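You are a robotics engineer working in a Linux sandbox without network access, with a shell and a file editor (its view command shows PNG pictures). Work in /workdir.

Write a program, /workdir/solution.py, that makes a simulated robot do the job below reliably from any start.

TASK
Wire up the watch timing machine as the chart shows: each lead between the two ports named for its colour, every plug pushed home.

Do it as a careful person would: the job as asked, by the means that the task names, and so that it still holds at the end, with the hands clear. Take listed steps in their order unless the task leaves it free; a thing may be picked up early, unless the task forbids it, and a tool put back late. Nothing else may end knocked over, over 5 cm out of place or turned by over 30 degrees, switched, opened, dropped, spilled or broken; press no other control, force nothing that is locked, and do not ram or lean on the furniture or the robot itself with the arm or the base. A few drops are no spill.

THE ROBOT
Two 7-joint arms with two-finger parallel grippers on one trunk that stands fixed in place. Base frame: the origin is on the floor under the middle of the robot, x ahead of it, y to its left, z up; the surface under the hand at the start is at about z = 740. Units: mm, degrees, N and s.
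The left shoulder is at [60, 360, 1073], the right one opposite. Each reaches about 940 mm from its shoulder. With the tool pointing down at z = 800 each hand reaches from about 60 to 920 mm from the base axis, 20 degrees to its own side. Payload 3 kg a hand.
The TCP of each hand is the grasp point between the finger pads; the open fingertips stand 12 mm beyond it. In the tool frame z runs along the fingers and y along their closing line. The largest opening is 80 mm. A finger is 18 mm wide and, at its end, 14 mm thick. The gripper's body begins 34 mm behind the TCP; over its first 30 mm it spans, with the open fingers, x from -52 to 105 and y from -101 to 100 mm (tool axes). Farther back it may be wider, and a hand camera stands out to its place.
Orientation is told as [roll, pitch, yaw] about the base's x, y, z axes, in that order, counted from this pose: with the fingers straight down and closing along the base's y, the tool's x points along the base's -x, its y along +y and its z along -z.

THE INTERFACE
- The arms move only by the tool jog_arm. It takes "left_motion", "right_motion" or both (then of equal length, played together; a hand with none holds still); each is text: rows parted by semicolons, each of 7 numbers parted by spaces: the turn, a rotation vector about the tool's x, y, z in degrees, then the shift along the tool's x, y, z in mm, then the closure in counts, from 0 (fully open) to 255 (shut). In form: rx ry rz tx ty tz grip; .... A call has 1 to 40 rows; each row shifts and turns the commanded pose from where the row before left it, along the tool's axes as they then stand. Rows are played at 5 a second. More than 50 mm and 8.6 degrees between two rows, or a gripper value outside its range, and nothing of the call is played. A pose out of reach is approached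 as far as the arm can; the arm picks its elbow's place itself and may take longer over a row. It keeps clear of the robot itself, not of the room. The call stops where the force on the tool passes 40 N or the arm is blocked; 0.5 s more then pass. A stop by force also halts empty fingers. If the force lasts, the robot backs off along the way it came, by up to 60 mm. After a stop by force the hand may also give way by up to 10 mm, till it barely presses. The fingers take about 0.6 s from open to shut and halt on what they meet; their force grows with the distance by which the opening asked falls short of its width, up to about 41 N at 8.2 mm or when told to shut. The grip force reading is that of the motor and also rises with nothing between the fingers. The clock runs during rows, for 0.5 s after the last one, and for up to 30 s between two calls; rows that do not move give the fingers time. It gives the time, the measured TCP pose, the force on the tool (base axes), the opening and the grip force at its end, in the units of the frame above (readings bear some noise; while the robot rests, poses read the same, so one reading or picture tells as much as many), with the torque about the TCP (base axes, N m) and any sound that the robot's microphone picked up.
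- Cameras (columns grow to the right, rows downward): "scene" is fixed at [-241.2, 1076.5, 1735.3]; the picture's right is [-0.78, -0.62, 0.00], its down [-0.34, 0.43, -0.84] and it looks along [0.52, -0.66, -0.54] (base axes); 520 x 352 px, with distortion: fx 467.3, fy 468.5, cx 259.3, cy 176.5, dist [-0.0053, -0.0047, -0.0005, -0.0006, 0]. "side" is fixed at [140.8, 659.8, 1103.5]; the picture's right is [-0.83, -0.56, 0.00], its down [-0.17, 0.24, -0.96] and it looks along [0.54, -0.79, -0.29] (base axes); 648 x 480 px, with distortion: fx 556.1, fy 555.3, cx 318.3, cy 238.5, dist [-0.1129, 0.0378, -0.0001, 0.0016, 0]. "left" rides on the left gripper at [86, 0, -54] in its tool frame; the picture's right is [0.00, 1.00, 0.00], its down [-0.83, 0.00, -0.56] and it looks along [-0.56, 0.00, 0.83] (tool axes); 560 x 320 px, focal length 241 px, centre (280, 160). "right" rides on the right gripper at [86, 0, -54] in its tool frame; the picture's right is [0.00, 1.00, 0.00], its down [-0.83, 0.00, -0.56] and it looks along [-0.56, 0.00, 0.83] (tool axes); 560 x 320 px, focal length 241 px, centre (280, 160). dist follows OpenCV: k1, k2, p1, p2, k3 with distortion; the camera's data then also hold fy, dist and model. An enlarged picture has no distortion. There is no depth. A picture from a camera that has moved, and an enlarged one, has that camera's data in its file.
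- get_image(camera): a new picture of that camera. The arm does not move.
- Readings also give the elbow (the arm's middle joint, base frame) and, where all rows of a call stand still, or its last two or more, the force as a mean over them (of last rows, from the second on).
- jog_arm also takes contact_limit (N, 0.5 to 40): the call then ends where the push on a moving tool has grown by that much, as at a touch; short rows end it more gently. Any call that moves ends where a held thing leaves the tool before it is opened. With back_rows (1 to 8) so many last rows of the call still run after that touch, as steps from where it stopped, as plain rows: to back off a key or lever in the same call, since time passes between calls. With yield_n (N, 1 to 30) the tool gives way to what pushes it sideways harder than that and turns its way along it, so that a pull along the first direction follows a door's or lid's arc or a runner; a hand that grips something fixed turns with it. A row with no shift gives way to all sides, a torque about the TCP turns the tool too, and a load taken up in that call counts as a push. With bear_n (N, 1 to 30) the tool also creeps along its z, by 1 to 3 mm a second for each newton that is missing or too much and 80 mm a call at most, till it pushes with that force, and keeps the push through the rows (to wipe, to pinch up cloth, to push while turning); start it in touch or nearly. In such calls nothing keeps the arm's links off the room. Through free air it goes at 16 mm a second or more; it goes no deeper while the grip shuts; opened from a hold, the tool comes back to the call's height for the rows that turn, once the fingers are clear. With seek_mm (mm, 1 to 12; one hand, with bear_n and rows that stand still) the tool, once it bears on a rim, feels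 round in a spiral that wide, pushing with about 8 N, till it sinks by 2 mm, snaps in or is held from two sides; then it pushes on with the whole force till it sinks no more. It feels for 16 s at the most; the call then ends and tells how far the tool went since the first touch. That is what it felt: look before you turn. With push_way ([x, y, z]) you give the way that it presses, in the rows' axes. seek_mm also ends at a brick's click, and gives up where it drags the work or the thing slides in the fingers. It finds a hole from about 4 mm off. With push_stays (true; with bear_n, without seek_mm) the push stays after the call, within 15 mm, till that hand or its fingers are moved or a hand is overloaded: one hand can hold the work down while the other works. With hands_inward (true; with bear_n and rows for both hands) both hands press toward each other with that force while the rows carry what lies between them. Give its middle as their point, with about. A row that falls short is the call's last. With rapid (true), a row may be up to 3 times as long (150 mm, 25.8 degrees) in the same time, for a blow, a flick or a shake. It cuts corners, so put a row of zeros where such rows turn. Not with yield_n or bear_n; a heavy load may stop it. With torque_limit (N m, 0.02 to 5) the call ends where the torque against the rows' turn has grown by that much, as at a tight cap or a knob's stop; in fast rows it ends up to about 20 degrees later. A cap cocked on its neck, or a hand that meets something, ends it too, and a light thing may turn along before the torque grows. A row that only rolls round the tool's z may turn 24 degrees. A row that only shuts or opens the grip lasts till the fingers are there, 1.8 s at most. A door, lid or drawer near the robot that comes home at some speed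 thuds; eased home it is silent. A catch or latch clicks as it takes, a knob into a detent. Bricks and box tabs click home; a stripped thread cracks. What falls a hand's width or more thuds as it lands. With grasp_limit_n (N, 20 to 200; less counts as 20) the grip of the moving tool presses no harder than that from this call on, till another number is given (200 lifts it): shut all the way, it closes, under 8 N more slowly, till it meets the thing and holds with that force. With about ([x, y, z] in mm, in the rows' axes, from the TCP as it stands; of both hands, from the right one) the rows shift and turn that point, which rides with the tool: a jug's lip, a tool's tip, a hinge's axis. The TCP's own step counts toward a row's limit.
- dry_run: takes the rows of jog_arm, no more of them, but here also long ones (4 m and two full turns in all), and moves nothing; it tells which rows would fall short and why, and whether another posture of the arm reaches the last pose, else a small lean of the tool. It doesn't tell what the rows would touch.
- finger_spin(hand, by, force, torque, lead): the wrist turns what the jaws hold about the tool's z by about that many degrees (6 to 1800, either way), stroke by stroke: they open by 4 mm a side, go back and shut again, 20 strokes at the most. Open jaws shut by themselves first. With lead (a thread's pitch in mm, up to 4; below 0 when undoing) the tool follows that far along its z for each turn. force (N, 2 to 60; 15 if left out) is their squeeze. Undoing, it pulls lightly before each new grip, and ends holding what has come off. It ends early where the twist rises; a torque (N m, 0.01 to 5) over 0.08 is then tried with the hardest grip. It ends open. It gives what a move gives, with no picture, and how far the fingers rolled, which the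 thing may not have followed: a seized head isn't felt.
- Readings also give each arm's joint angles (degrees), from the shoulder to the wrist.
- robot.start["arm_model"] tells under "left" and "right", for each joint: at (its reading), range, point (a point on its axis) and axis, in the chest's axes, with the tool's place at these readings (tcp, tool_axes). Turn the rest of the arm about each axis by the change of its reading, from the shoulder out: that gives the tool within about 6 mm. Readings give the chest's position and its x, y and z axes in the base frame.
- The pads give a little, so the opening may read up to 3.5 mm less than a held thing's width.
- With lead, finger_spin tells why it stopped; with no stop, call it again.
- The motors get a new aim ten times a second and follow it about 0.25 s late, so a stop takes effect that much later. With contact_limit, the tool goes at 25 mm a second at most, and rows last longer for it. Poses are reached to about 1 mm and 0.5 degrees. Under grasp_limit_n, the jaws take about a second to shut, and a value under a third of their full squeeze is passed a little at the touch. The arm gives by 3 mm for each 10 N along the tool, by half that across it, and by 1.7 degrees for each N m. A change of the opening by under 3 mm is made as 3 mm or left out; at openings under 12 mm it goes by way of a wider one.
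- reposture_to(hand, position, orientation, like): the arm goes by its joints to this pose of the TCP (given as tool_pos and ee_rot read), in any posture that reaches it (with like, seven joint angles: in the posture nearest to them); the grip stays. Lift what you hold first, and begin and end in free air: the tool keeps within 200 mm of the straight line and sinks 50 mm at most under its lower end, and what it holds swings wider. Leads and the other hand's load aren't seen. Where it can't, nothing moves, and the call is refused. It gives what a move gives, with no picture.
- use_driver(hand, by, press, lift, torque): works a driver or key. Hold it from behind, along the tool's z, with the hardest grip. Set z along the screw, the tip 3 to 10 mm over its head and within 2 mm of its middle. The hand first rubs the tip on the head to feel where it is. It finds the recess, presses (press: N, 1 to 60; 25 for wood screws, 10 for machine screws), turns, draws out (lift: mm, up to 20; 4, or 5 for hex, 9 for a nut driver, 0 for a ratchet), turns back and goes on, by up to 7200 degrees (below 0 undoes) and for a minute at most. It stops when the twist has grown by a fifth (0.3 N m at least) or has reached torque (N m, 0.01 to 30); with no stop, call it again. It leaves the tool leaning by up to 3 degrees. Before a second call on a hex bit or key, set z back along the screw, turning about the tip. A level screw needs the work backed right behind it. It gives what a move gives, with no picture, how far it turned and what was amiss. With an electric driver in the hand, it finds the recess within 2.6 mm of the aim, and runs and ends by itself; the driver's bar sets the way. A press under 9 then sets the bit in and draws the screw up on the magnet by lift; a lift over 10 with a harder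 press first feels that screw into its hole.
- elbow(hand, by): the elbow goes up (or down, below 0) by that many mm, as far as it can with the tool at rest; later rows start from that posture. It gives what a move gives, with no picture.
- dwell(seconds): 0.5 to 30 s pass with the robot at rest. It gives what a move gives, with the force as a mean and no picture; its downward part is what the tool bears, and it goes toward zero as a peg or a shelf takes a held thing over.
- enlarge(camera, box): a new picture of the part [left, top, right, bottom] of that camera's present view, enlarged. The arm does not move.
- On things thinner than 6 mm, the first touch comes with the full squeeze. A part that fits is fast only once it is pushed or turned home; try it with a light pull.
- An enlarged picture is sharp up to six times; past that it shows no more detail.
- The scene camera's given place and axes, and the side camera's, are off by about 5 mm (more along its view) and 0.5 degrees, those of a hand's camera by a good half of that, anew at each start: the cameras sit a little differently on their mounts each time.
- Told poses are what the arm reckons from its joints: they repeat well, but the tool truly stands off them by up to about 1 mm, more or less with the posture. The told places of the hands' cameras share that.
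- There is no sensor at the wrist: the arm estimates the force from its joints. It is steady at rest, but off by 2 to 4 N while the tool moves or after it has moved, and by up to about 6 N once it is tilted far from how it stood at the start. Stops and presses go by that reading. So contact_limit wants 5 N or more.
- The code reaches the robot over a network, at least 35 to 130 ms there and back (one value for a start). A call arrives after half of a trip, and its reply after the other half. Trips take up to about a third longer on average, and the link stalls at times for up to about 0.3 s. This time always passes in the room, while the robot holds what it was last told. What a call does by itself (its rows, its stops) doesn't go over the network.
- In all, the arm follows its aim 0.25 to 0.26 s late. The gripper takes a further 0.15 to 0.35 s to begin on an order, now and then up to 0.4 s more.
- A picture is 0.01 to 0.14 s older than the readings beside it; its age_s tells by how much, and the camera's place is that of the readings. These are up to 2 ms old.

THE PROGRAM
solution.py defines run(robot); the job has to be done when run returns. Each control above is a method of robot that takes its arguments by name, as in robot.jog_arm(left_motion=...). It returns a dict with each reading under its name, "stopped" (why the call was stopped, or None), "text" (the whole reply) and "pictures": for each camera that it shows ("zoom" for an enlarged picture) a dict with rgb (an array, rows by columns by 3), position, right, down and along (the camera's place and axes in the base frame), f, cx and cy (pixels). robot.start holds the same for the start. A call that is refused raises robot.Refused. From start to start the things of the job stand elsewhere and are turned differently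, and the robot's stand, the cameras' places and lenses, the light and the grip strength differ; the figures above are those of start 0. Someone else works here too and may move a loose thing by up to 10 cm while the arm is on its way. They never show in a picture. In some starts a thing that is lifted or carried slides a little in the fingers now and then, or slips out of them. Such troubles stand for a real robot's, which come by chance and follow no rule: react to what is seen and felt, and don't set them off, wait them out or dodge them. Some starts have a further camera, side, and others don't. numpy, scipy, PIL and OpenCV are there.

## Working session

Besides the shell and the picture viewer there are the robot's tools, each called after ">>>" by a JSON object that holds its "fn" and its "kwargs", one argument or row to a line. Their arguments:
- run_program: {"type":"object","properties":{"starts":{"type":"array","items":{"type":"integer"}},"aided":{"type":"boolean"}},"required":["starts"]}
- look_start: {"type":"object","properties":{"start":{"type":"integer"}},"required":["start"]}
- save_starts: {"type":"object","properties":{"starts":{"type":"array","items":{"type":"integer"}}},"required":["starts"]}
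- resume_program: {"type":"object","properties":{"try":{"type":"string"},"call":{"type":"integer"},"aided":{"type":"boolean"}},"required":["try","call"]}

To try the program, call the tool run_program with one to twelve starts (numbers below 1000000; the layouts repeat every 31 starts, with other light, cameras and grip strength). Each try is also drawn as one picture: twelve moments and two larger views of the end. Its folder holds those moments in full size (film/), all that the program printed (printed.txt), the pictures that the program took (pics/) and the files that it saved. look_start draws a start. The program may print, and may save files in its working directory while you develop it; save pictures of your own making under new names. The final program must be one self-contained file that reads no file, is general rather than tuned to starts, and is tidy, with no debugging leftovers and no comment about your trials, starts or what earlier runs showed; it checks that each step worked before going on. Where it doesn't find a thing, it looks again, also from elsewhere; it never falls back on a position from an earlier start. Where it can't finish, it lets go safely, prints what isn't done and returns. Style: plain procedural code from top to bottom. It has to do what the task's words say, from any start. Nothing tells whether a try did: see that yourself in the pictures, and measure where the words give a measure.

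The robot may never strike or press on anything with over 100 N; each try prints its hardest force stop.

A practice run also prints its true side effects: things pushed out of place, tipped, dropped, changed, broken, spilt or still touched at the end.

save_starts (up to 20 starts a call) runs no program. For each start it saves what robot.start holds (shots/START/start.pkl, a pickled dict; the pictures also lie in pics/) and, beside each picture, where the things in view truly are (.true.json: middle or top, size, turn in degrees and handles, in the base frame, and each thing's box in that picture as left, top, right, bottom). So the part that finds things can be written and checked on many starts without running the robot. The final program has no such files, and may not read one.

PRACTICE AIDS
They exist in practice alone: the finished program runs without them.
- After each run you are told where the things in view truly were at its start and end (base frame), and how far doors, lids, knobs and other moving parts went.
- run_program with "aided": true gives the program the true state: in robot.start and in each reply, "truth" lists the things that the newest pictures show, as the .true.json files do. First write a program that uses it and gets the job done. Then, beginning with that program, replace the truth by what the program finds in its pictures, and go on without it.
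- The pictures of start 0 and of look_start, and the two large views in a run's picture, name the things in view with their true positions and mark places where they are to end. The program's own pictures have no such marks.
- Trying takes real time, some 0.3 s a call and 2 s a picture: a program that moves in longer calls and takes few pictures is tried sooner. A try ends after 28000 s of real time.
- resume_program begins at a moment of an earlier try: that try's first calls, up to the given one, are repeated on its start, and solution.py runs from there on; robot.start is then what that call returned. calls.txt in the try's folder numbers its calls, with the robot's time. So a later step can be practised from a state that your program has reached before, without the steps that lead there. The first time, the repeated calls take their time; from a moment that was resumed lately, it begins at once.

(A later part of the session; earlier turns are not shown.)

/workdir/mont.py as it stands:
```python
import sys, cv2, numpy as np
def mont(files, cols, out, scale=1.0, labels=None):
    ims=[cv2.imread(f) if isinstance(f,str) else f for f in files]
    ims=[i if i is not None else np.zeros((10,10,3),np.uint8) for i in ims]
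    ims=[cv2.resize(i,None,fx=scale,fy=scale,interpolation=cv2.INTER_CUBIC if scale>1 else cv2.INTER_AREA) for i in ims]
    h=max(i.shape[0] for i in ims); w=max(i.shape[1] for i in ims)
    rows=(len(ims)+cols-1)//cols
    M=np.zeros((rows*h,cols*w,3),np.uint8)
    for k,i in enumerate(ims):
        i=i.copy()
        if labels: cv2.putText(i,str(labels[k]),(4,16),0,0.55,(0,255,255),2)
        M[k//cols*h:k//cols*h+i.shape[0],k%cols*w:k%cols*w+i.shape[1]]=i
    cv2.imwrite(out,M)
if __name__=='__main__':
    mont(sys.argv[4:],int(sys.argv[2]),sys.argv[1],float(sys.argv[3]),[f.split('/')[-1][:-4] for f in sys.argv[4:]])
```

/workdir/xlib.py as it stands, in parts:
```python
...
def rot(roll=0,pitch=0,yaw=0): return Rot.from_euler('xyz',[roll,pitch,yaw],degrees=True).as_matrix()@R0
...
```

>>> {"fn": "run_program", "kwargs": {
  "starts": [0,1,2,3,4,5],
  "aided": true
}}

```text
start 0: the program ran to its end; ended at 44 s after 56 calls; force stops 0; side effects: none; picture: runs/007_start0/film.png
truly, at the start (base frame, mm): grey lead middle [590.0, 261.0, 742.0]; grey plug middle [710.0, 315.0, 745.0], turned -89.0 degrees; grey plug middle [711.0, 211.0, 745.0], turned -89.0 degrees; red lead middle [502.0, 88.0, 742.0]; red plug middle [628.0, 111.0, 747.0], turned -98.0 degrees; red plug middle [616.0, 32.0, 747.0], turned -98.0 degrees; yellow lead middle [589.0, -23.0, 742.0]; yellow plug middle [714.0, 3.0, 747.0], turned -97.0 degrees; yellow plug middle [704.0, -77.0, 747.0], turned -97.0 degrees; green lead middle [555.0, -139.0, 743.0]; green plug middle [684.0, -124.0, 747.0], turned -96.0 degrees; green plug middle [663.0, -199.0, 747.0], turned -104.0 degrees; blue lead middle [547.0, -208.0, 742.0]; blue plug middle [668.0, -164.0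, 747.0], turned -87.0 degrees; blue plug middle [668.0, -245.0, 747.0], turned -89.0 degrees; black lead middle [571.0, -528.0, 742.0]
truly, at the end (base frame, mm): grey lead middle [590.0, 261.0, 742.0]; grey plug middle [710.0, 315.0, 745.0], turned -89.0 degrees; grey plug middle [711.0, 211.0, 745.0], turned -89.0 degrees; red lead middle [502.0, 88.0, 742.0]; red plug middle [628.0, 111.0, 747.0], turned -98.0 degrees; red plug middle [616.0, 32.0, 747.0], turned -98.0 degrees; yellow lead middle [589.0, -23.0, 742.0]; yellow plug middle [714.0, 3.0, 747.0], turned -97.0 degrees; yellow plug middle [704.0, -77.0, 747.0], turned -97.0 degrees; green lead middle [555.0, -139.0, 743.0]; green plug middle [684.0, -124.0, 747.0], turned -96.0 degrees; green plug middle [663.0, -199.0, 747.0], turned -104.0 degrees; blue lead middle [547.0, -208.0, 742.0]; blue plug middle [668.0, -164.0, 747.0], turned -87.0 degrees; blue plug middle [668.0, -245.0, 747.0], turned -89.0 degrees; black lead middle [571.0, -528.0, 742.0]

start 1: the program ran to its end; ended at 39 s after 56 calls; force stops 0; side effects: none; picture: runs/007_start1/film.png
truly, at the start (base frame, mm): grey lead middle [490.0, 197.0, 742.0]; grey plug middle [601.0, 267.0, 745.0], turned -81.0 degrees; grey plug middle [617.0, 164.0, 745.0], turned -81.0 degrees; red lead middle [589.0, 131.0, 743.0]; red plug middle [696.0, 180.0, 747.0], turned -74.0 degrees; red plug middle [718.0, 103.0, 747.0], turned -74.0 degrees; yellow lead middle [564.0, 6.0, 742.0]; yellow plug middle [682.0, 55.0, 747.0], turned -86.0 degrees; yellow plug middle [688.0, -25.0, 747.0], turned -86.0 degrees; green lead middle [593.0, -98.0, 742.0]; green plug middle [720.0, -83.0, 747.0], turned -101.0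 degrees; green plug middle [704.0, -162.0, 747.0], turned -101.0 degrees; blue lead middle [463.0, -120.0, 743.0]; blue plug middle [588.0, -93.0, 747.0], turned -96.0 degrees; blue plug middle [579.0, -173.0, 747.0], turned -96.0 degrees; black lead middle [538.0, -350.0, 742.0]
truly, at the end (base frame, mm): grey lead middle [490.0, 197.0, 742.0]; grey plug middle [601.0, 267.0, 745.0], turned -81.0 degrees; grey plug middle [617.0, 164.0, 745.0], turned -81.0 degrees; red lead middle [589.0, 131.0, 743.0]; red plug middle [696.0, 180.0, 747.0], turned -74.0 degrees; red plug middle [718.0, 103.0, 747.0], turned -74.0 degrees; yellow lead middle [564.0, 6.0, 742.0]; yellow plug middle [682.0, 55.0, 747.0], turned -86.0 degrees; yellow plug middle [688.0, -25.0, 747.0], turned -86.0 degrees; green lead middle [593.0, -98.0, 742.0]; green plug middle [720.0, -83.0, 747.0], turned -101.0 degrees; green plug middle [704.0, -162.0, 747.0], turned -101.0 degrees; blue lead middle [463.0, -120.0, 743.0]; blue plug middle [588.0, -93.0, 747.0], turned -96.0 degrees; blue plug middle [579.0, -173.0, 747.0], turned -96.0 degrees; black lead middle [538.0, -350.0, 742.0]

start 2: the program ran to its end; ended at 40 s after 56 calls; force stops 0; side effects: none; picture: runs/007_start2/film.png
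truly, at the start (base frame, mm): grey lead middle [543.0, 165.0, 743.0]; grey plug middle [636.0, 260.0, 745.0], turned -67.0 degrees; grey plug middle [672.0, 163.0, 745.0], turned -70.0 degrees; red lead middle [565.0, 67.0, 743.0]; red plug middle [686.0, 93.0, 747.0], turned -95.0 degrees; red plug middle [685.0, 13.0, 747.0], turned -97.0 degrees; yellow lead middle [567.0, -83.0, 742.0]; yellow plug middle [691.0, -54.0, 747.0], turned -96.0 degrees; yellow plug middle [684.0, -134.0, 747.0], turned -96.0 degrees; green lead middle [573.0, -265.0, 742.0]; green plug middle [670.0, -182.0, 747.0], turned -68.0 degrees; green plug middle [700.0, -256.0, 747.0], turned -68.0 degrees; blue lead middle [568.0, -364.0, 742.0]; blue plug middle [681.0, -305.0, 747.0], turned -81.0 degrees; blue plug middle [694.0, -384.0, 747.0], turned -81.0 degrees; black lead middle [594.0, -490.0, 742.0]
truly, at the end (base frame, mm): grey lead middle [543.0, 165.0, 743.0]; grey plug middle [636.0, 260.0, 745.0], turned -67.0 degrees; grey plug middle [672.0, 163.0, 745.0], turned -70.0 degrees; red lead middle [565.0, 67.0, 743.0]; red plug middle [686.0, 93.0, 747.0], turned -95.0 degrees; red plug middle [685.0, 13.0, 747.0], turned -97.0 degrees; yellow lead middle [567.0, -83.0, 742.0]; yellow plug middle [691.0, -54.0, 747.0], turned -96.0 degrees; yellow plug middle [684.0, -134.0, 747.0], turned -96.0 degrees; green lead middle [573.0, -265.0, 742.0]; green plug middle [670.0, -182.0, 747.0], turned -68.0 degrees; green plug middle [700.0, -256.0, 747.0], turned -68.0 degrees; blue lead middle [568.0, -364.0, 742.0]; blue plug middle [681.0, -305.0, 747.0], turned -81.0 degrees; blue plug middle [694.0, -384.0, 747.0], turned -81.0 degrees; black lead middle [594.0,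 -490.0, 742.0]

start 3: the program ran to its end; ended at 43 s after 56 calls; force stops 0; side effects: none; picture: runs/007_start3/film.png
truly, at the start (base frame, mm): grey lead middle [577.0, 380.0, 742.0]; grey plug middle [708.0, 377.0, 745.0], turned -115.0 degrees; grey plug middle [665.0, 283.0, 745.0], turned -115.0 degrees; red lead middle [529.0, 150.0, 742.0]; red plug middle [648.0, 199.0, 747.0], turned -86.0 degrees; red plug middle [653.0, 119.0, 747.0], turned -86.0 degrees; yellow lead middle [571.0, 43.0, 742.0]; yellow plug middle [698.0, 51.0, 747.0], turned -105.0 degrees; yellow plug middle [678.0, -26.0, 747.0], turned -105.0 degrees; green lead middle [576.0, -95.0, 742.0]; green plug middle [703.0, -83.0, 747.0], turned -103.0 degrees; green plug middle [685.0, -161.0, 747.0], turned -103.0 degrees; blue lead middle [570.0, -210.0, 742.0]; blue plug middle [697.0, -208.0, 747.0], turned -107.0 degrees; blue plug middle [674.0, -285.0, 747.0], turned -107.0 degrees; black lead middle [587.0, -420.0, 742.0]
truly, at the end (base frame, mm): grey lead middle [577.0, 380.0, 742.0]; grey plug middle [708.0, 377.0, 745.0], turned -115.0 degrees; grey plug middle [665.0, 283.0, 745.0], turned -115.0 degrees; red lead middle [529.0, 150.0, 742.0]; red plug middle [648.0, 199.0, 747.0], turned -86.0 degrees; red plug middle [653.0, 119.0, 747.0], turned -86.0 degrees; yellow lead middle [571.0, 43.0, 742.0]; yellow plug middle [698.0, 51.0, 747.0], turned -105.0 degrees; yellow plug middle [678.0, -26.0, 747.0], turned -105.0 degrees; green lead middle [576.0, -95.0, 742.0]; green plug middle [703.0, -83.0, 747.0], turned -103.0 degrees; green plug middle [685.0, -161.0, 747.0], turned -103.0 degrees; blue lead middle [570.0, -210.0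, 742.0]; blue plug middle [697.0, -208.0, 747.0], turned -107.0 degrees; blue plug middle [674.0, -285.0, 747.0], turned -107.0 degrees; black lead middle [587.0, -420.0, 742.0]

start 4: the program ran to its end; ended at 38 s after 56 calls; force stops 0; side effects: none; picture: runs/007_start4/film.png
truly, at the start (base frame, mm): grey lead middle [545.0, 268.0, 742.0]; grey plug middle [651.0, 345.0, 745.0], turned -78.0 degrees; grey plug middle [674.0, 244.0, 745.0], turned -78.0 degrees; red lead middle [497.0, 145.0, 742.0]; red plug middle [622.0, 173.0, 747.0], turned -96.0 degrees; red plug middle [614.0, 94.0, 747.0], turned -96.0 degrees; yellow lead middle [573.0, 40.0, 742.0]; yellow plug middle [699.0, 59.0, 747.0], turned -100.0 degrees; yellow plug middle [686.0, -20.0, 747.0], turned -100.0 degrees; green lead middle [564.0, -107.0, 743.0]; green plug middle [690.0, -77.0, 747.0], turned -96.0 degrees; green plug middle [680.0, -159.0, 747.0], turned -99.0 degrees; blue lead middle [529.0, -186.0, 743.0]; blue plug middle [654.0, -206.0, 747.0], turned -118.0 degrees; blue plug middle [618.0, -279.0, 747.0], turned -118.0 degrees; black lead middle [596.0, -336.0, 742.0]
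truly, at the end (base frame, mm): grey lead middle [545.0, 268.0, 742.0]; grey plug middle [651.0, 345.0, 745.0], turned -78.0 degrees; grey plug middle [674.0, 244.0, 745.0], turned -78.0 degrees; red lead middle [497.0, 145.0, 742.0]; red plug middle [622.0, 173.0, 747.0], turned -96.0 degrees; red plug middle [614.0, 94.0, 747.0], turned -96.0 degrees; yellow lead middle [573.0, 40.0, 742.0]; yellow plug middle [699.0, 59.0, 747.0], turned -100.0 degrees; yellow plug middle [686.0, -20.0, 747.0], turned -100.0 degrees; green lead middle [564.0, -107.0, 743.0]; green plug middle [690.0, -77.0, 747.0], turned -96.0 degrees; green plug middle [680.0, -159.0, 747.0], turned -99.0 degrees; blue lead middle [529.0, -186.0, 743.0]; blue plug middle [654.0, -206.0, 747.0], turned -118.0 degrees; blue plug middle [618.0, -279.0, 747.0], turned -118.0 degrees; black lead middle [596.0, -336.0, 742.0]

start 5: the program ran to its end; ended at 41 s after 56 calls; force stops 0; side effects: none; picture: runs/007_start5/film.png
truly, at the start (base frame, mm): grey lead middle [504.0, 311.0, 742.0]; grey plug middle [627.0, 359.0, 745.0], turned -92.0 degrees; grey plug middle [623.0, 255.0, 745.0], turned -92.0 degrees; red lead middle [475.0, 182.0, 742.0]; red plug middle [602.0, 189.0, 747.0], turned -105.0 degrees; red plug middle [581.0, 112.0, 747.0], turned -105.0 degrees; yellow lead middle [593.0, 149.0, 746.0]; yellow plug middle [716.0, 174.0, 747.0], turned -96.0 degrees; yellow plug middle [707.0, 94.0, 747.0], turned -96.0 degrees; green lead middle [585.0, -50.0, 743.0]; green plug middle [684.0, 29.0, 747.0], turned -71.0 degrees; green plug middle [713.0, -44.0, 747.0], turned -70.0 degrees; blue lead middle [562.0, -89.0, 743.0]; blue plug middle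 [690.0, -111.0, 747.0], turned -112.0 degrees; blue plug middle [648.0, -179.0, 747.0], turned -118.0 degrees; black lead middle [550.0, -315.0, 742.0]
truly, at the end (base frame, mm): grey lead middle [504.0, 311.0, 742.0]; grey plug middle [627.0, 359.0, 745.0], turned -92.0 degrees; grey plug middle [623.0, 255.0, 745.0], turned -92.0 degrees; red lead middle [475.0, 182.0, 742.0]; red plug middle [602.0, 189.0, 747.0], turned -105.0 degrees; red plug middle [581.0, 112.0, 747.0], turned -105.0 degrees; yellow lead middle [593.0, 149.0, 746.0]; yellow plug middle [716.0, 174.0, 747.0], turned -96.0 degrees; yellow plug middle [707.0, 94.0, 747.0], turned -96.0 degrees; green lead middle [585.0, -50.0, 743.0]; green plug middle [684.0, 29.0, 747.0], turned -71.0 degrees; green plug middle [713.0, -44.0, 747.0], turned -70.0 degrees; blue lead middle [562.0, -89.0, 743.0]; blue plug middle [690.0, -111.0, 747.0], turned -112.0 degrees; blue plug middle [648.0, -179.0, 747.0], turned -118.0 degrees; black lead middle [550.0, -315.0, 742.0]
```

```bash
cd /workdir; ls runs; ls runs/$(ls runs | tail -1); df -h . | tail -1
```

```text
003_start0
004_start0
005_start0
006_start0
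007_start0
007_start1
007_start2
007_start3
007_start4
007_start5
calls.txt
data.pkl
film
film.png
pics
printed.txt
solution.py
/dev/vda        252G  1.6G   80G   2% /
```

```bash
cd /workdir; cat > ds.py <<'E'
import pickle, cv2, numpy as np, glob
def load(run):
    D=pickle.load(open(f'/workdir/runs/{run}/data.pkl','rb'))
    for p in D:
        p['rgb']=cv2.imdecode(p['rgb'],1)
    return D
def bgr(p): return np.ascontiguousarray(p['rgb'][...,::-1])
E
python3 - <<'E'
from ds import *; from mont import mont
D=load('007_start2'); E=load('007_start4')
ims=[bgr(p) for p in D if p['tag'] in('f80a','f80b','f20') and p['hand']=='left']
ims+=[bgr([p for p in X if p['tag']==t and p['hand']=='right'][k]) for X in (D,E) for t,k in (('over',0),('fine',2),('port',0))]
print([i.shape for i in ims])
mont(ims,3,'tmp/a.png',1.0)
E
```

```text
[(320, 560, 3), (320, 560, 3), (320, 560, 3), (320, 560, 3), (320, 560, 3), (320, 560, 3), (320, 560, 3), (320, 560, 3), (320, 560, 3)]
```

View /workdir/tmp/a.png

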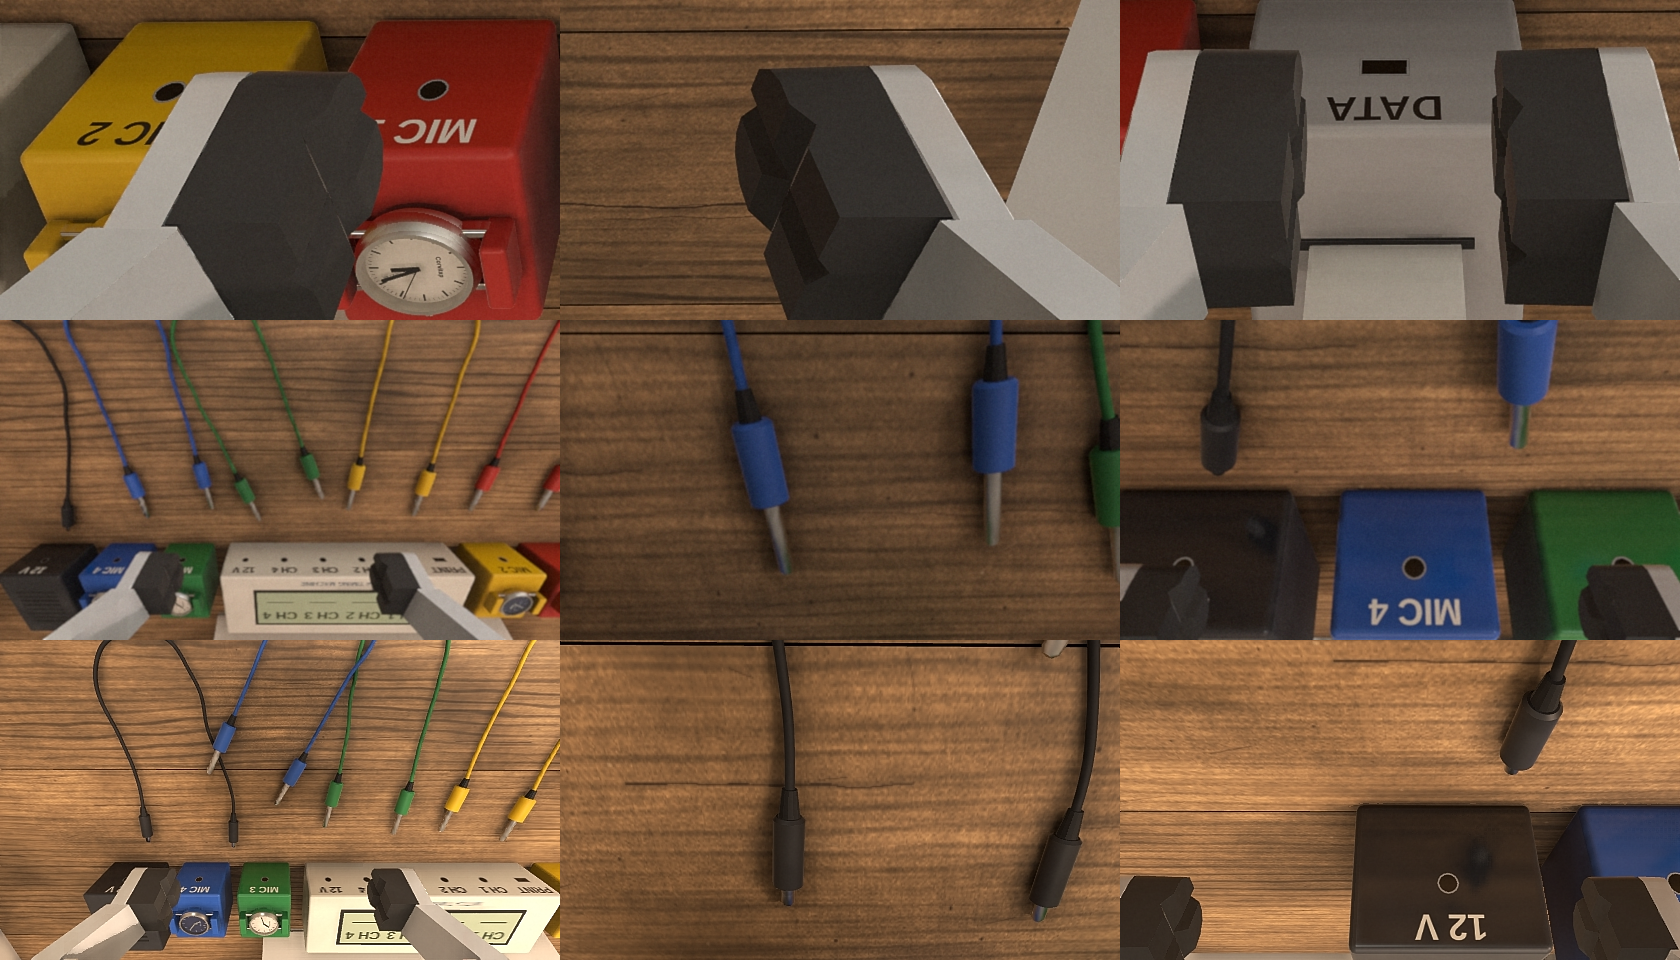

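```bash
cd /workdir; python3 - <<'E'
from ds import *; from geo import ray
import numpy as np
from xlib import rot
np.set_printoptions(precision=2,suppress=True,linewidth=150)
def tool(p):
    R=rot(*p['rpy']); t=np.array(p['pos'])
    return dict(position=R.T@(p['position']-t),right=R.T@p['right'],down=R.T@p['down'],along=R.T@p['along'],f=p['f'],cx=p['cx'],cy=p['cy'])
D=load('007_start2')
a,b,c=[p for p in D if p['tag'] in('f80a','f80b','f20') and p['hand']=='left']
print([ (p['gap'],p['f'],p['cx'],p['cy']) for p in (a,b,c)])
for p in (a,b,c): print(tool(p))
def tri2(pa,ua,pb,ub,s):
    A=np.zeros((3,3));B=np.zeros(3)
    for p,u in ((pa,ua),(pb,ub)):
        t=tool(p); d=ray(t,*u); o=t['position']-np.array([0,s*p['gap']/2,0]); M=np.eye(3)-np.outer(d,d);A+=M;B+=M@o
    return np.linalg.solve(A,B)
print('wedge',tri2(a,(164,226),c,(48,203),-1),tri2(b,(395,219),c,(509,202),1))
print('step',tri2(a,(177,227),c,(64,204),-1),tri2(b,(382,220),c,(494,203),1))
print('tip',tri2(a,(249,72),c,(81,52),-1),tri2(b,(308,66),c,(477,49),1))
print('tipout',tri2(a,(195,75),c,(28,53),-1),tri2(b,(358,67),c,(527,49),1))
for s in range(6):
    for p in load(f'007_start{s}'):
        if p['tag']=='f20': print(s,p['hand'],tool(p)['position'],tool(p)['along'],p['gap'],p['f'])
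E
```

```text
[(80.0, 965.8, 760.0, -240.0), (80.0, 965.8, -200.0, -240.0), (19.5, 965.8, 280.0, -260.0)]
{'position': array([ 86.19,   1.57, -54.7 ]), 'right': array([ 0.,  1., -0.]), 'down': array([-0.83,  0.  , -0.56]), 'along': array([-0.56,  0.  ,  0.83]), 'f': 965.8, 'cx': 760.0, 'cy': -240.0}
{'position': array([ 86.19,   1.57, -54.7 ]), 'right': array([ 0.,  1., -0.]), 'down': array([-0.83,  0.  , -0.56]), 'along': array([-0.56,  0.  ,  0.83]), 'f': 965.8, 'cx': -200.0, 'cy': -240.0}
{'position': array([ 85.98,   1.67, -54.77]), 'right': array([ 0.,  1., -0.]), 'down': array([-0.83,  0.  , -0.56]), 'along': array([-0.56,  0.  ,  0.83]), 'f': 965.8, 'cx': 280.0, 'cy': -260.0}
wedge [  9.38  -7.76 -10.13] [  9.79  10.84 -10.04]
step [  9.93  -6.29 -10.54] [ 10.12   9.51 -10.32]
tip [ 8.85 -7.75  5.51] [ 8.55 11.1   6.27]
tipout [  8.89 -12.8    5.25] [ 8.5  15.97  6.24]
0 left [ 86.6    1.7  -54.59] [-0.56  0.    0.83] 19.7 965.8
0 right [ 86.54  -0.47 -55.28] [-0.56  0.    0.83] 20.2 965.8
1 left [ 84.72   1.43 -54.58] [-0.56  0.    0.83] 19.7 965.8
1 right [ 86.7   -0.04 -55.32] [-0.56  0.    0.83] 19.7 965.8
2 left [ 85.98   1.67 -54.77] [-0.56  0.    0.83] 19.5 965.8
2 right [ 86.31  -0.16 -55.04] [-0.56  0.    0.83] 19.9 965.8
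3 left [ 85.1    0.38 -54.62] [-0.56 -0.    0.83] 19.8 965.8
3 right [ 86.99   0.2  -54.86] [-0.56  0.    0.83] 20.1 965.8
4 left [ 86.96  -1.38 -54.33] [-0.56  0.    0.83] 20.2 965.8
4 right [ 86.11   0.5  -55.29] [-0.56  0.    0.83] 20.2 965.8
5 left [ 85.64  -1.2  -54.48] [-0.56 -0.    0.83] 19.8 965.8
5 right [ 85.84   0.24 -55.06] [-0.56  0.    0.83] 19.8 965.8
```

```bash
cd /workdir; python3 - <<'E'
from ds import *; from geo import ray
import numpy as np, json
from xlib import rot
from scipy.spatial.transform import Rotation as Rot
np.set_printoptions(precision=2,suppress=True,linewidth=150)
ref=[p for p in load('007_start2') if p['hand']=='left']
def g(p): return cv2.GaussianBlur(p['rgb'].astype(np.float32).mean(2),(0,0),1.5)
T={'f80a':(150,190,200,260),'f80b':(360,185,410,255),'f20':(35,170,85,240)}
a=np.radians(34.2); N=np.array([[0,1,0],[-np.cos(a),0,-np.sin(a)],[-np.sin(a),0,np.cos(a)]]).T
for s in range(6):
    D=load(f'007_start{s}')
    for h in ('left','right'):
        out=[]
        for t,b in T.items():
            r=[p for p in ref if p['tag']==t][0]; p=[p for p in D if p['tag']==t and p['hand']==h][0]
            m=cv2.matchTemplate(g(p),g(r)[b[1]:b[3],b[0]:b[2]],cv2.TM_CCOEFF_NORMED); _,v,_,l=cv2.minMaxLoc(m)
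            out.append((l[0]-b[0],l[1]-b[1],round(v,2)))
        P=[p for p in D if p['hand']==h]
        pos=np.mean([rot(*p['rpy']).T@(p['position']-p['pos']) for p in P],0)
        rv=np.mean([Rot.from_matrix(rot(*p['rpy']).T@np.array([p['right'],p['down'],p['along']]).T@N.T).as_rotvec(degrees=True) for p in P],0)
        print(s,h,out,pos,rv,round(P[0]['f'],1))
E
```

```text
0 left [(13, -6, 0.92), (-15, 0, 0.95), (5, -4, 0.95)] [ 86.42   1.85 -54.49] [-0.01 -0.   -0.05] 241.4
0 right [(16, -46, 0.99), (-12, -39, 0.98), (4, -44, 0.99)] [ 86.19  -0.49 -55.21] [-0.04 -0.04 -0.09] 241.4
1 left [(55, -66, 0.98), (-36, -63, 0.98), (26, -65, 0.99)] [ 84.76   1.11 -54.25] [-0.03  0.01  0.06] 241.4
1 right [(-35, -32, 0.98), (-24, -28, 0.97), (-31, -30, 0.99)] [ 86.5   -0.   -55.26] [-0.01  0.01  0.08] 241.4
2 left [(0, 0, 1.0), (0, 0, 1.0), (0, 0, 1.0)] [ 86.11   1.68 -54.44] [-0.02  0.06 -0.04] 241.4
2 right [(-1, -29, 0.99), (-29, -23, 0.99), (-12, -27, 0.99)] [ 86.28  -0.39 -55.13] [ 0.02  0.06 -0.06] 241.4
3 left [(-10, -9, 0.98), (-16, 0, 0.98), (-12, -6, 0.99)] [ 85.04   0.34 -54.26] [ 0.03 -0.04 -0.04] 241.4
3 right [(46, -26, 0.96), (-43, -21, 0.97), (15, -23, 0.97)] [ 86.49   0.03 -55.06] [-0.01 -0.05 -0.03] 241.4
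4 left [(8, -39, 0.99), (-31, -32, 0.98), (-7, -37, 0.99)] [ 86.98  -1.34 -54.64] [-0.03 -0.11 -0.04] 241.4
4 right [(-21, -47, 0.95), (-36, -40, 0.97), (-28, -44, 0.97)] [ 85.69   0.22 -55.13] [-0.03 -0.12  0.01] 241.4
5 left [(-1, -34, 0.99), (-18, -20, 0.99), (-9, -30, 1.0)] [ 85.6   -1.1  -54.31] [-0.02 -0.04  0.1 ] 241.4
5 right [(-6, -17, 0.98), (-80, -10, 0.95), (-30, -14, 0.98)] [ 86.02   0.27 -54.99] [-0.04  0.    0.08] 241.4
```

```bash
cd /workdir; cat > ba.py <<'E'
from ds import *
import numpy as np, pickle, sys
from xlib import rot
from scipy.spatial.transform import Rotation as Rot
from scipy.optimize import least_squares
np.set_printoptions(precision=2,suppress=True,linewidth=150)
def cam(p,x):
    R=rot(*p['rpy']); A=np.array([p['right'],p['down'],p['along']]).T
    dR=R@Rot.from_rotvec(x[3:6],degrees=True).as_matrix()@R.T
    return p['position']+R@x[:3], dR@A, p['f']*(1+x[6]/100)
def ground(p,x,uv,z=740):
    o,A,f=cam(p,x); d=np.c_[(uv[:,0]+.5-p['cx'])/f,(uv[:,1]+.5-p['cy'])/f,np.ones(len(uv))]@A.T
    return o+d*((z-o[2])/d[:,2])[:,None]
def proj(p,x,P):
    o,A,f=cam(p,x); q=(P-o)@A
    return np.stack([p['cx']-.5+f*q[...,0]/q[...,2],p['cy']-.5+f*q[...,1]/q[...,2]],-1),q[...,2]
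def solve(P,fs=1e3):
    x=np.zeros(7)
    X,Y=np.meshgrid(np.arange(520,762,.5),np.arange(-650,650,.5),indexing='ij'); G=np.stack([X,Y,0*X+740],-1)
    for it in range(2):
        O=[]
        for p in P:
            uv,z=proj(p,x,G); g=p['rgb'].astype(np.float32).mean(2)
            o=cv2.remap(g,uv[...,0].astype(np.float32),uv[...,1].astype(np.float32),cv2.INTER_LINEAR,borderValue=0)
            m=(uv[...,0]>2)&(uv[...,0]<557)&(uv[...,1]>2)&(uv[...,1]<317)&(z/p['f']<1.0)
            c=cv2.remap(p['rgb'],uv[...,0].astype(np.float32),uv[...,1].astype(np.float32),cv2.INTER_LINEAR).astype(np.float32)+3
            c=cv2.GaussianBlur(c,(0,0),1.5); ab=np.log(c[...,[0,2]]/c[...,[1]]); md=np.median(ab[m],0)
            m&=np.linalg.norm(ab-md,axis=-1)<.2
            o=np.log(o+5); o=cv2.GaussianBlur(o,(0,0),1)-cv2.GaussianBlur(o,(0,0),6); O.append((o,m))
        M=[]; w=28; s=24 if it==0 else 8
        for i in range(len(P)):
            for j in range(i+1,len(P)):
                both=O[i][1]&O[j][1]
                for a in range(w+s,X.shape[0]-w-s,30):
                    for b in range(w+s,X.shape[1]-w-s,40):
                        if not both[a,b] or both[a-w:a+w+1,b-w:b+w+1].mean()<.995: continue
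                        m=cv2.matchTemplate(O[j][0][a-w-s:a+w+s+1,b-w-s:b+w+s+1],O[i][0][a-w:a+w+1,b-w:b+w+1],cv2.TM_CCOEFF_NORMED)
                        _,v,_,(u,r)=cv2.minMaxLoc(m)
                        if v<.7 or not(0<u<2*s and 0<r<2*s): continue
                        du=.5*(m[r,u-1]-m[r,u+1])/(m[r,u-1]+m[r,u+1]-2*v); dr=.5*(m[r-1,u]-m[r+1,u])/(m[r-1,u]+m[r+1,u]-2*v)
                        M.append((i,j,*proj(P[i],x,G[a,b])[0],*proj(P[j],x,G[a,b]+.5*np.array([r+dr-s,u+du-s,0]))[0]))
        M=np.array(M); I=M[:,0].astype(int); J=M[:,1].astype(int)
        def res(x):
            A=np.zeros((len(M),3));B=A.copy()
            for k,p in enumerate(P):
                A[I==k]=ground(p,x,M[I==k,2:4]); B[J==k]=ground(p,x,M[J==k,4:6])
            return np.r_[((A-B)[:,:2]*[1,.6]).ravel(),x[:3]/[5,.5,5],x[3:6]*2,x[6]*fs]
        r=least_squares(res,x,loss='soft_l1',f_scale=.4); x=r.x
    return x,len(M),np.median(np.abs(r.fun))
if __name__=='__main__':
    out={}
    for s in range(6):
        D=load(f'007_start{s}')
        for h in ('left','right'):
            P=[p for p in D if p['hand']==h and p['tag'] in('over','mid','fine','row','port')]
            x,n,e=solve(P); x2,n2,e2=solve(P,.1); out[s,h]=x
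            print(s,h,x,n,round(e,3),'| free f',x2,round(e2,3),flush=True)
    pickle.dump(out,open('tmp/ba.pkl','wb'))
E
time python3 ba.py
```

```text
0 left [ 0.98  0.02  3.48 -0.05 -0.37 -0.06  0.  ] 1272 0.061 | free f [ 1.32  0.02  2.86 -0.05 -0.33 -0.06  0.39] 0.061
0 right [-0.84 -0.01  2.55 -0.04 -0.26 -0.    0.  ] 1055 0.096 | free f [ 0.27 -0.01  0.6  -0.03 -0.13  0.    1.19] 0.091
1 left [ 1.46 -0.01 -2.79 -0.12 -0.13  0.02  0.  ] 1222 0.074 | free f [ 1.79 -0.01 -3.39 -0.13 -0.08  0.02  0.36] 0.07
1 right [-2.37  0.01  4.22 -0.35  0.01 -0.17  0.  ] 1240 0.207 | free f [-2.08  0.    3.7  -0.35  0.04 -0.17  0.33] 0.208
2 left [-0.61  0.02  3.85 -0.23 -0.08  0.35  0.  ] 1321 0.113 | free f [-0.45  0.02  3.56 -0.23 -0.06  0.35  0.18] 0.112
2 right [-0.29  0.02  2.82 -0.06 -0.02  0.1   0.  ] 777 0.166 | free f [ 0.07  0.02  2.21 -0.06  0.01  0.1   0.37] 0.169
3 left [ 0.55  0.02  4.44 -0.01 -0.22  0.    0.  ] 1189 0.107 | free f [ 1.33  0.02  3.05 -0.   -0.11  0.    0.83] 0.103
3 right [ 5.22 -0.   -0.05 -0.09 -0.02 -0.04  0.  ] 889 0.071 | free f [ 5.75 -0.   -0.97 -0.09  0.03 -0.04  0.56] 0.066
4 left [0.16 0.   1.22 0.   0.   0.02 0.  ] 1450 0.112 | free f [ 0.32  0.01  0.93 -0.    0.02  0.02  0.17] 0.112
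4 right [-0.92  0.01  2.62  0.03 -0.17 -0.21  0.  ] 964 0.082 | free f [-0.04  0.    1.03  0.03 -0.06 -0.21  0.97] 0.074
5 left [-2.71  0.04  2.06  0.39  0.06 -0.17 -0.  ] 1082 0.098 | free f [-2.85  0.04  2.3   0.39  0.04 -0.17 -0.15] 0.097
5 right [ 4.58 -0.02  0.91  0.09 -0.14 -0.18  0.  ] 1302 0.109 | free f [ 4.64 -0.02  0.78  0.09 -0.13 -0.18  0.07] 0.109
real	1m51.733s
user	1m57.705s
sys	0m3.172s
```

```bash
cd /workdir; cat > fing.py <<'E'
from ds import *; import ba, pickle
import numpy as np
from xlib import rot
np.set_printoptions(precision=2,suppress=True,linewidth=150)
BA=pickle.load(open('tmp/ba.pkl','rb'))
ref={p['tag']:p for p in load('007_start2') if p['hand']=='left'}
def g(p): return cv2.GaussianBlur(np.log(p['rgb'].astype(np.float32).mean(2)+10),(0,0),1.5)
F={'wedge':[('f80a',(164,226),-1),('f80b',(395,219),1),('f20',(48,203),-1),('f20',(509,202),1)]}
for s in range(6):
    D=load(f'007_start{s}')
    for h in ('left','right'):
        A=np.zeros((4,4));rows=[];b=[]
        for t,(u,v),sg in F['wedge']:
            p=[p for p in D if p['tag']==t and p['hand']==h][0]
            T=g(ref[t])[v-22:v+23,u-22:u+23]
            m=cv2.matchTemplate(g(p),T,cv2.TM_CCOEFF_NORMED); 
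            mk=np.zeros_like(m); mk[max(0,v-22-80):v-22+30,max(0,u-22-90):u-22+90]=1
            _,q,_,l=cv2.minMaxLoc(m*mk); uv=np.array(l)+22.5
            o,Ax,f=ba.cam(p,BA[s,h]); R=rot(*p['rpy']); o=R.T@(o-p['pos']); Ax=R.T@Ax
            d=Ax@[(uv[0]-p['cx'])/f,(uv[1]-p['cy'])/f,1]; d/=np.linalg.norm(d); M=np.eye(3)-np.outer(d,d)
            rows.append(np.c_[M,M[:,1]*sg]); b.append(M@(o-[0,sg*p['gap']/2,0]))
        x,res,_,_=np.linalg.lstsq(np.vstack(rows),np.hstack(b),rcond=None)
        print(s,h,'wedge x,yc,z,w',x,np.sqrt(res),'cam',o)
E
python3 fing.py
```

```text
0 left wedge x,yc,z,w [ 9.34  1.88 -6.    9.19] [0.11] cam [ 87.58   1.72 -51.11]
0 right wedge x,yc,z,w [10.43 -0.12 -5.52  9.14] [0.35] cam [ 85.7   -0.48 -52.73]
1 left wedge x,yc,z,w [ 8.12  2.28 -6.21  9.22] [0.15] cam [ 86.19   1.42 -57.37]
1 right wedge x,yc,z,w [11.2  -1.7  -5.8   8.89] [0.26] cam [ 84.34  -0.03 -51.1 ]
2 left wedge x,yc,z,w [ 8.88  1.32 -6.37  9.3 ] [0.17] cam [ 85.37   1.69 -50.92]
2 right wedge x,yc,z,w [ 9.74 -1.58 -5.27  9.2 ] [0.12] cam [ 86.02  -0.14 -52.23]
3 left wedge x,yc,z,w [ 8.87 -0.68 -5.62  9.16] [0.13] cam [ 85.64   0.39 -50.19]
3 right wedge x,yc,z,w [10.87  0.44 -5.51  9.41] [0.14] cam [ 92.21   0.2  -54.91]
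4 left wedge x,yc,z,w [10.42 -2.27 -5.42  9.27] [0.15] cam [ 87.12  -1.37 -53.11]
4 right wedge x,yc,z,w [10.6  -1.61 -6.03  9.08] [0.31] cam [ 85.19   0.51 -52.67]
5 left wedge x,yc,z,w [ 6.88 -2.25 -5.61  9.4 ] [0.26] cam [ 82.93  -1.16 -52.43]
5 right wedge x,yc,z,w [10.18 -3.35 -6.37  8.95] [0.11] cam [ 90.42   0.22 -54.15]
```

```bash
cd /workdir; cat > col.py <<'E'
from ds import *; import ba, pickle, json
import numpy as np
np.set_printoptions(precision=2,suppress=True,linewidth=150)
BA=pickle.load(open('tmp/ba.pkl','rb'))
W=900; plot=np.full((700,W,3),255,np.uint8)
def px(a,b): return (int(450+a*230),int(380-b*200))
C={'red':(0,0,255),'yellow':(0,190,220),'green':(0,160,0),'blue':(255,0,0),'grey':(150,150,150),'black':(0,0,0)}
for s in range(6):
    D=load(f'007_start{s}')
    for h in ('left','right'):
        st={}
        for p in D:
            if p['hand']!=h or p['tag'] not in('mid','over'): continue
            c=cv2.GaussianBlur(p['rgb'].astype(np.float32),(0,0),1)+4
            L=np.log(c); a=L[...,0]-L[...,1]; b=L[...,2]-L[...,1]; v=np.log(c.mean(2))
            a0,b0,v0=[np.median(q[:150]) for q in (a,b,v)]
            st.setdefault('wood',[]).append([a0,b0,np.exp(v0)])
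            for k in range(150):
                i,j=np.random.randint(150),np.random.randint(560); cv2.circle(plot,px(a[i,j]-a0,b[i,j]-b0),1,(60,110,170),-1)
            pts=[]
            for t in p['truth']:
                if 'plug' in t['name']:
                    an=np.radians(t['yaw']+90); d=np.array([np.cos(an),np.sin(an),0]); n=t['name'].split()[0]
                    pts+=[(n,np.array(t['centre'])+d*(q-(0 if n=='grey' else 10))+np.array([-d[1],d[0],0])*w) for q in(-5,5) for w in (-3,0,3)]
                if t['name']=='black lead':
                    cs=np.array(t['corners']); e=cs[cs[:,2]>744]; 
                    if len(e)==2:
                        d=e.mean(0)-cs[cs[:,2]<744].mean(0); d[2]=0; d/=np.linalg.norm(d); pts+=[('black',q+d*k) for q in e for k in (16,20,24)]
            for n,P in pts:
                (u,r),_=ba.proj(p,BA[s,h],P)
                if 3<u<556 and 3<r<225:
                    u,r=int(round(u)),int(round(r)); st.setdefault(n,[]).append([a[r,u]-a0,b[r,u]-b0,v[r,u]-v0]); cv2.circle(plot,px(a[r,u]-a0,b[r,u]-b0),2,C[n],-1)
        print(s,h[0],' '.join(f'{n[:3]}{np.median(q,0)}' for n,q in st.items()))
cv2.line(plot,px(-2,0),px(2,0),(0,0,0));cv2.line(plot,px(0,-2),px(0,2),(0,0,0))
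cv2.imwrite('tmp/a.png',plot)
E
python3 col.py
```

```text
0 l woo[ 0.28 -0.37 96.26] gre[-0.24  0.31  0.36] red[0.77 0.16 0.  ] yel[ 0.   -1.07  0.34] gre[-0.77 -0.17 -0.1 ]
0 r woo[ 0.3  -0.42 87.16] red[0.78 0.17 0.08] yel[-0.02 -1.04  0.33] gre[-0.85 -0.18 -0.33] blu[-0.63  0.86 -0.25] bla[-0.18  0.28 -0.55]
1 l woo[  0.28  -0.4  104.3 ] gre[-0.22  0.28  0.3 ] red[ 0.78  0.17 -0.06] yel[-0.01 -0.9   0.39] gre[-0.89 -0.24 -0.16]
1 r woo[ 0.25 -0.38 99.59] red[ 0.92  0.1  -0.13] yel[-0.01 -1.01  0.29] gre[-0.86 -0.21 -0.3 ] blu[-0.57  0.83 -0.03] bla[-0.2  0.3 -0.5]
2 l woo[ 0.31 -0.38 78.27] gre[-0.23  0.31  0.35] red[ 0.85  0.15 -0.05] yel[-0.02 -1.06  0.42]
2 r woo[ 0.32 -0.37 81.63] red[ 0.75  0.18 -0.03] yel[-0.02 -0.93  0.33] gre[-0.82 -0.16 -0.21] blu[-0.64  0.88 -0.01] bla[-0.17  0.32 -0.93]
3 l woo[  0.26  -0.37 121.17] gre[-0.23  0.3   0.33] red[ 0.78  0.18 -0.13] yel[-0.01 -1.04  0.27] gre[-0.91 -0.25 -0.29]
3 r woo[  0.26  -0.32 102.8 ] yel[-0.01 -0.89  0.26] gre[-0.85 -0.21 -0.25] blu[-0.62  0.85 -0.12] bla[-0.17  0.29 -0.62] red[ 0.78  0.19 -0.02]
4 l woo[ 0.35 -0.41 92.56] gre[-0.23  0.31  0.3 ] red[ 0.8   0.16 -0.05] yel[-0.01 -1.15  0.29] gre[-0.9  -0.26 -0.33]
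4 r woo[  0.33  -0.42 113.7 ] yel[-0.03 -0.91  0.34] gre[-0.82 -0.2  -0.23] blu[-0.6   0.82 -0.16] bla[-0.07  0.15 -0.63]
5 l woo[ 0.27 -0.35 89.78] gre[-0.22  0.28  0.34] red[ 0.71  0.19 -0.13] yel[-0.   -1.08  0.25] gre[-0.79 -0.16 -0.2 ] blu[-0.72  0.91 -0.  ]
5 r woo[ 0.3  -0.39 87.93] yel[-0.02 -0.82  0.55] gre[-0.84 -0.2  -0.12] blu[-0.58  0.83 -0.09] bla[-0.14  0.21 -0.88]
```

View /workdir/tmp/a.png

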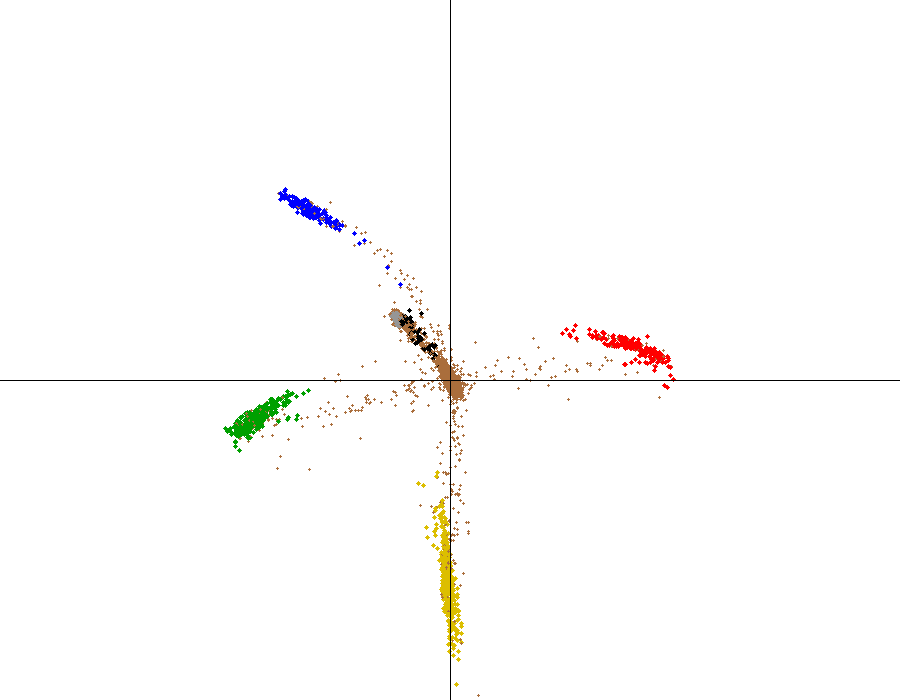

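```bash
cd /workdir; cat > v1.py <<'E'
import numpy as np, cv2
from xlib import rot
def project(pic,P):
    q=(np.asarray(P,float)-pic['eye'])@pic['axes']
    z=np.maximum(q[...,2],1e-3)
    return pic['cx']-.5+pic['f']*q[...,0]/z, pic['cy']-.5+pic['f']*q[...,1]/z
def sample(pic,img,P,border=0):
    u,v=project(pic,P); sh=u.shape
    n=u.size; w=1024; pad=-n%w
    u=np.pad(u.ravel(),(0,pad)).reshape(-1,w).astype(np.float32); v=np.pad(v.ravel(),(0,pad)).reshape(-1,w).astype(np.float32)
    o=cv2.remap(img,u,v,cv2.INTER_LINEAR,borderValue=border)
    return o.reshape(n+pad,*img.shape[2:])[:n].reshape(sh+img.shape[2:])
def climb(score,x,span,levels=4,n=7):
    x=np.array(x,float); span=np.array(span,float)
    for k in range(levels):
        g=np.stack(np.meshgrid(*[np.linspace(-s,s,n if k==0 else 5) for s in span],indexing='ij'),-1).reshape(-1,len(x))+x
        s=score(g); x=g[s.argmax()]; span=span*(2/(n-1) if k==0 else .5)
    return x,s.max()
def prep(p,off=np.zeros(3)):
    R=rot(*p['rpy']); p['R']=R; p['eye']=p['position']+R@off; p['axes']=np.array([p['right'],p['down'],p['along']]).T; return p
def calib(pics):
    def score(off):
        tot=0
        for p in pics:
            g=p['g']; 
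            for s in p['sides']:
                y=p['gap']/2
                a=np.linspace([9,y+9.2,-4.5],[9,y+9.2,6],8); b=np.linspace([7,y+7.7,-6.1],[-1,y+7.7,-6.1],8)
                E=np.r_[a,b]*[1,s,1]; e=np.array([0,s*.4,0])
                for sg in (1,-1):
                    tot=tot+sg*sample(p,g,((E+sg*e)[None]-off[:,None])@p['R'].T+p['pos']).mean(1)
        return tot/sum(len(p['sides']) for p in pics)
    for p in pics:
        prep(p); p['g']=cv2.GaussianBlur(np.log(p['rgb'].astype(np.float32).mean(2)+15),(0,0),p['f']/300)
    x,s=climb(score,[0,0,0],[11,6,11],5,31)
    return x,s
if __name__=='__main__':
    import ds,pickle,time
    BA=pickle.load(open('tmp/ba.pkl','rb')); out={}
    for s in range(6):
        D=ds.load(f'007_start{s}')
        for h in('left','right'):
            P={p['tag']:p for p in D if p['hand']==h}
            P['f80a']['sides']=[-1];P['f80b']['sides']=[1];P['f20']['sides']=[-1,1];P['over']['sides']=[-1,1]
            t=time.time(); x,q=calib([P['f80a'],P['f80b']]); out[s,h]=x
            print(s,h,x,round(q,2),calib([P['f20']])[0],calib([P['over']])[0],'BA',BA[s,h][:3],round(time.time()-t,1))
    pickle.dump(out,open('tmp/cal.pkl','wb'))
E
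python3 v1.py; python3 - <<'E'
from v1 import *; import ds,pickle
from mont import mont
CAL=pickle.load(open('tmp/cal.pkl','rb')); ims=[]
for s in range(6):
    D=ds.load(f'007_start{s}')
    Z,Y=np.meshgrid(np.arange(810,735,-.5),np.arange(380,-560,-.5),indexing='ij'); G=np.stack([0*Y+770,Y,Z],-1)
    acc=np.zeros(G.shape,np.uint8); best=np.full(Y.shape,1e9)
    for p in D:
        if p['tag']=='row':
            prep(p,CAL[s,p['hand']]); d=np.abs(Y-p['eye'][1]); m=d<best; acc[m]=sample(p,ds.bgr(p),G)[m]; best=np.minimum(best,d)
    ims.append(acc)
mont(ims,1,'tmp/a.png',0.95)
E
```

```text
0 left [ 0.23 -1.65  3.16] 0.8 [-0.05 -1.72  3.57] [ 0.55 -1.65  2.98] BA [0.98 0.02 3.48] 0.5
0 right [-2.61  0.13  1.92] 0.76 [-2.7   0.23  2.47] [-2.43  0.15  1.97] BA [-0.84 -0.01  2.55] 0.4
1 left [ 2.15 -2.1  -2.48] 0.77 [ 1.65 -2.12 -2.06] [ 2.38 -2.12 -2.75] BA [ 1.46 -0.01 -2.79] 0.5
1 right [-4.31  2.53  4.03] 0.78 [-4.86  2.45  4.81] [-4.03  2.53  3.94] BA [-2.37  0.01  4.22] 0.4
2 left [-0.83 -1.5   4.49] 0.73 [-1.56 -1.6   5.04] [-0.6  -1.55  4.35] BA [-0.61  0.02  3.85] 0.4
2 right [-1.19  1.63  2.38] 0.75 [-1.56  1.48  2.93] [-0.69  1.48  2.2 ] BA [-0.29  0.02  2.82] 0.4
3 left [0.46 0.75 4.03] 0.79 [-0.05  0.75  4.49] [0.69 0.7  3.85] BA [0.55 0.02 4.44] 0.4
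3 right [ 2.93 -0.22 -0.05] 0.76 [ 1.97 -0.22  0.82] [ 3.25 -0.2  -0.32] BA [ 5.22 -0.   -0.05] 0.4
4 left [-1.38  2.33  0.96] 0.8 [-2.02  2.3   1.56] [-1.05  2.2   0.78] BA [0.16 0.   1.22] 0.4
4 right [-2.57  2.1   2.75] 0.82 [-3.44  1.95  3.25] [-2.52  2.15  2.7 ] BA [-0.92  0.01  2.62] 0.4
5 left [-1.01  2.02  2.2 ] 0.69 [-1.79  2.25  2.93] [-0.78  2.    2.02] BA [-2.71  0.04  2.06] 0.4
5 right [3.48 3.68 1.1 ] 0.75 [3.02 3.68 1.65] [3.76 3.65 1.01] BA [ 4.58 -0.02  0.91] 0.4
```

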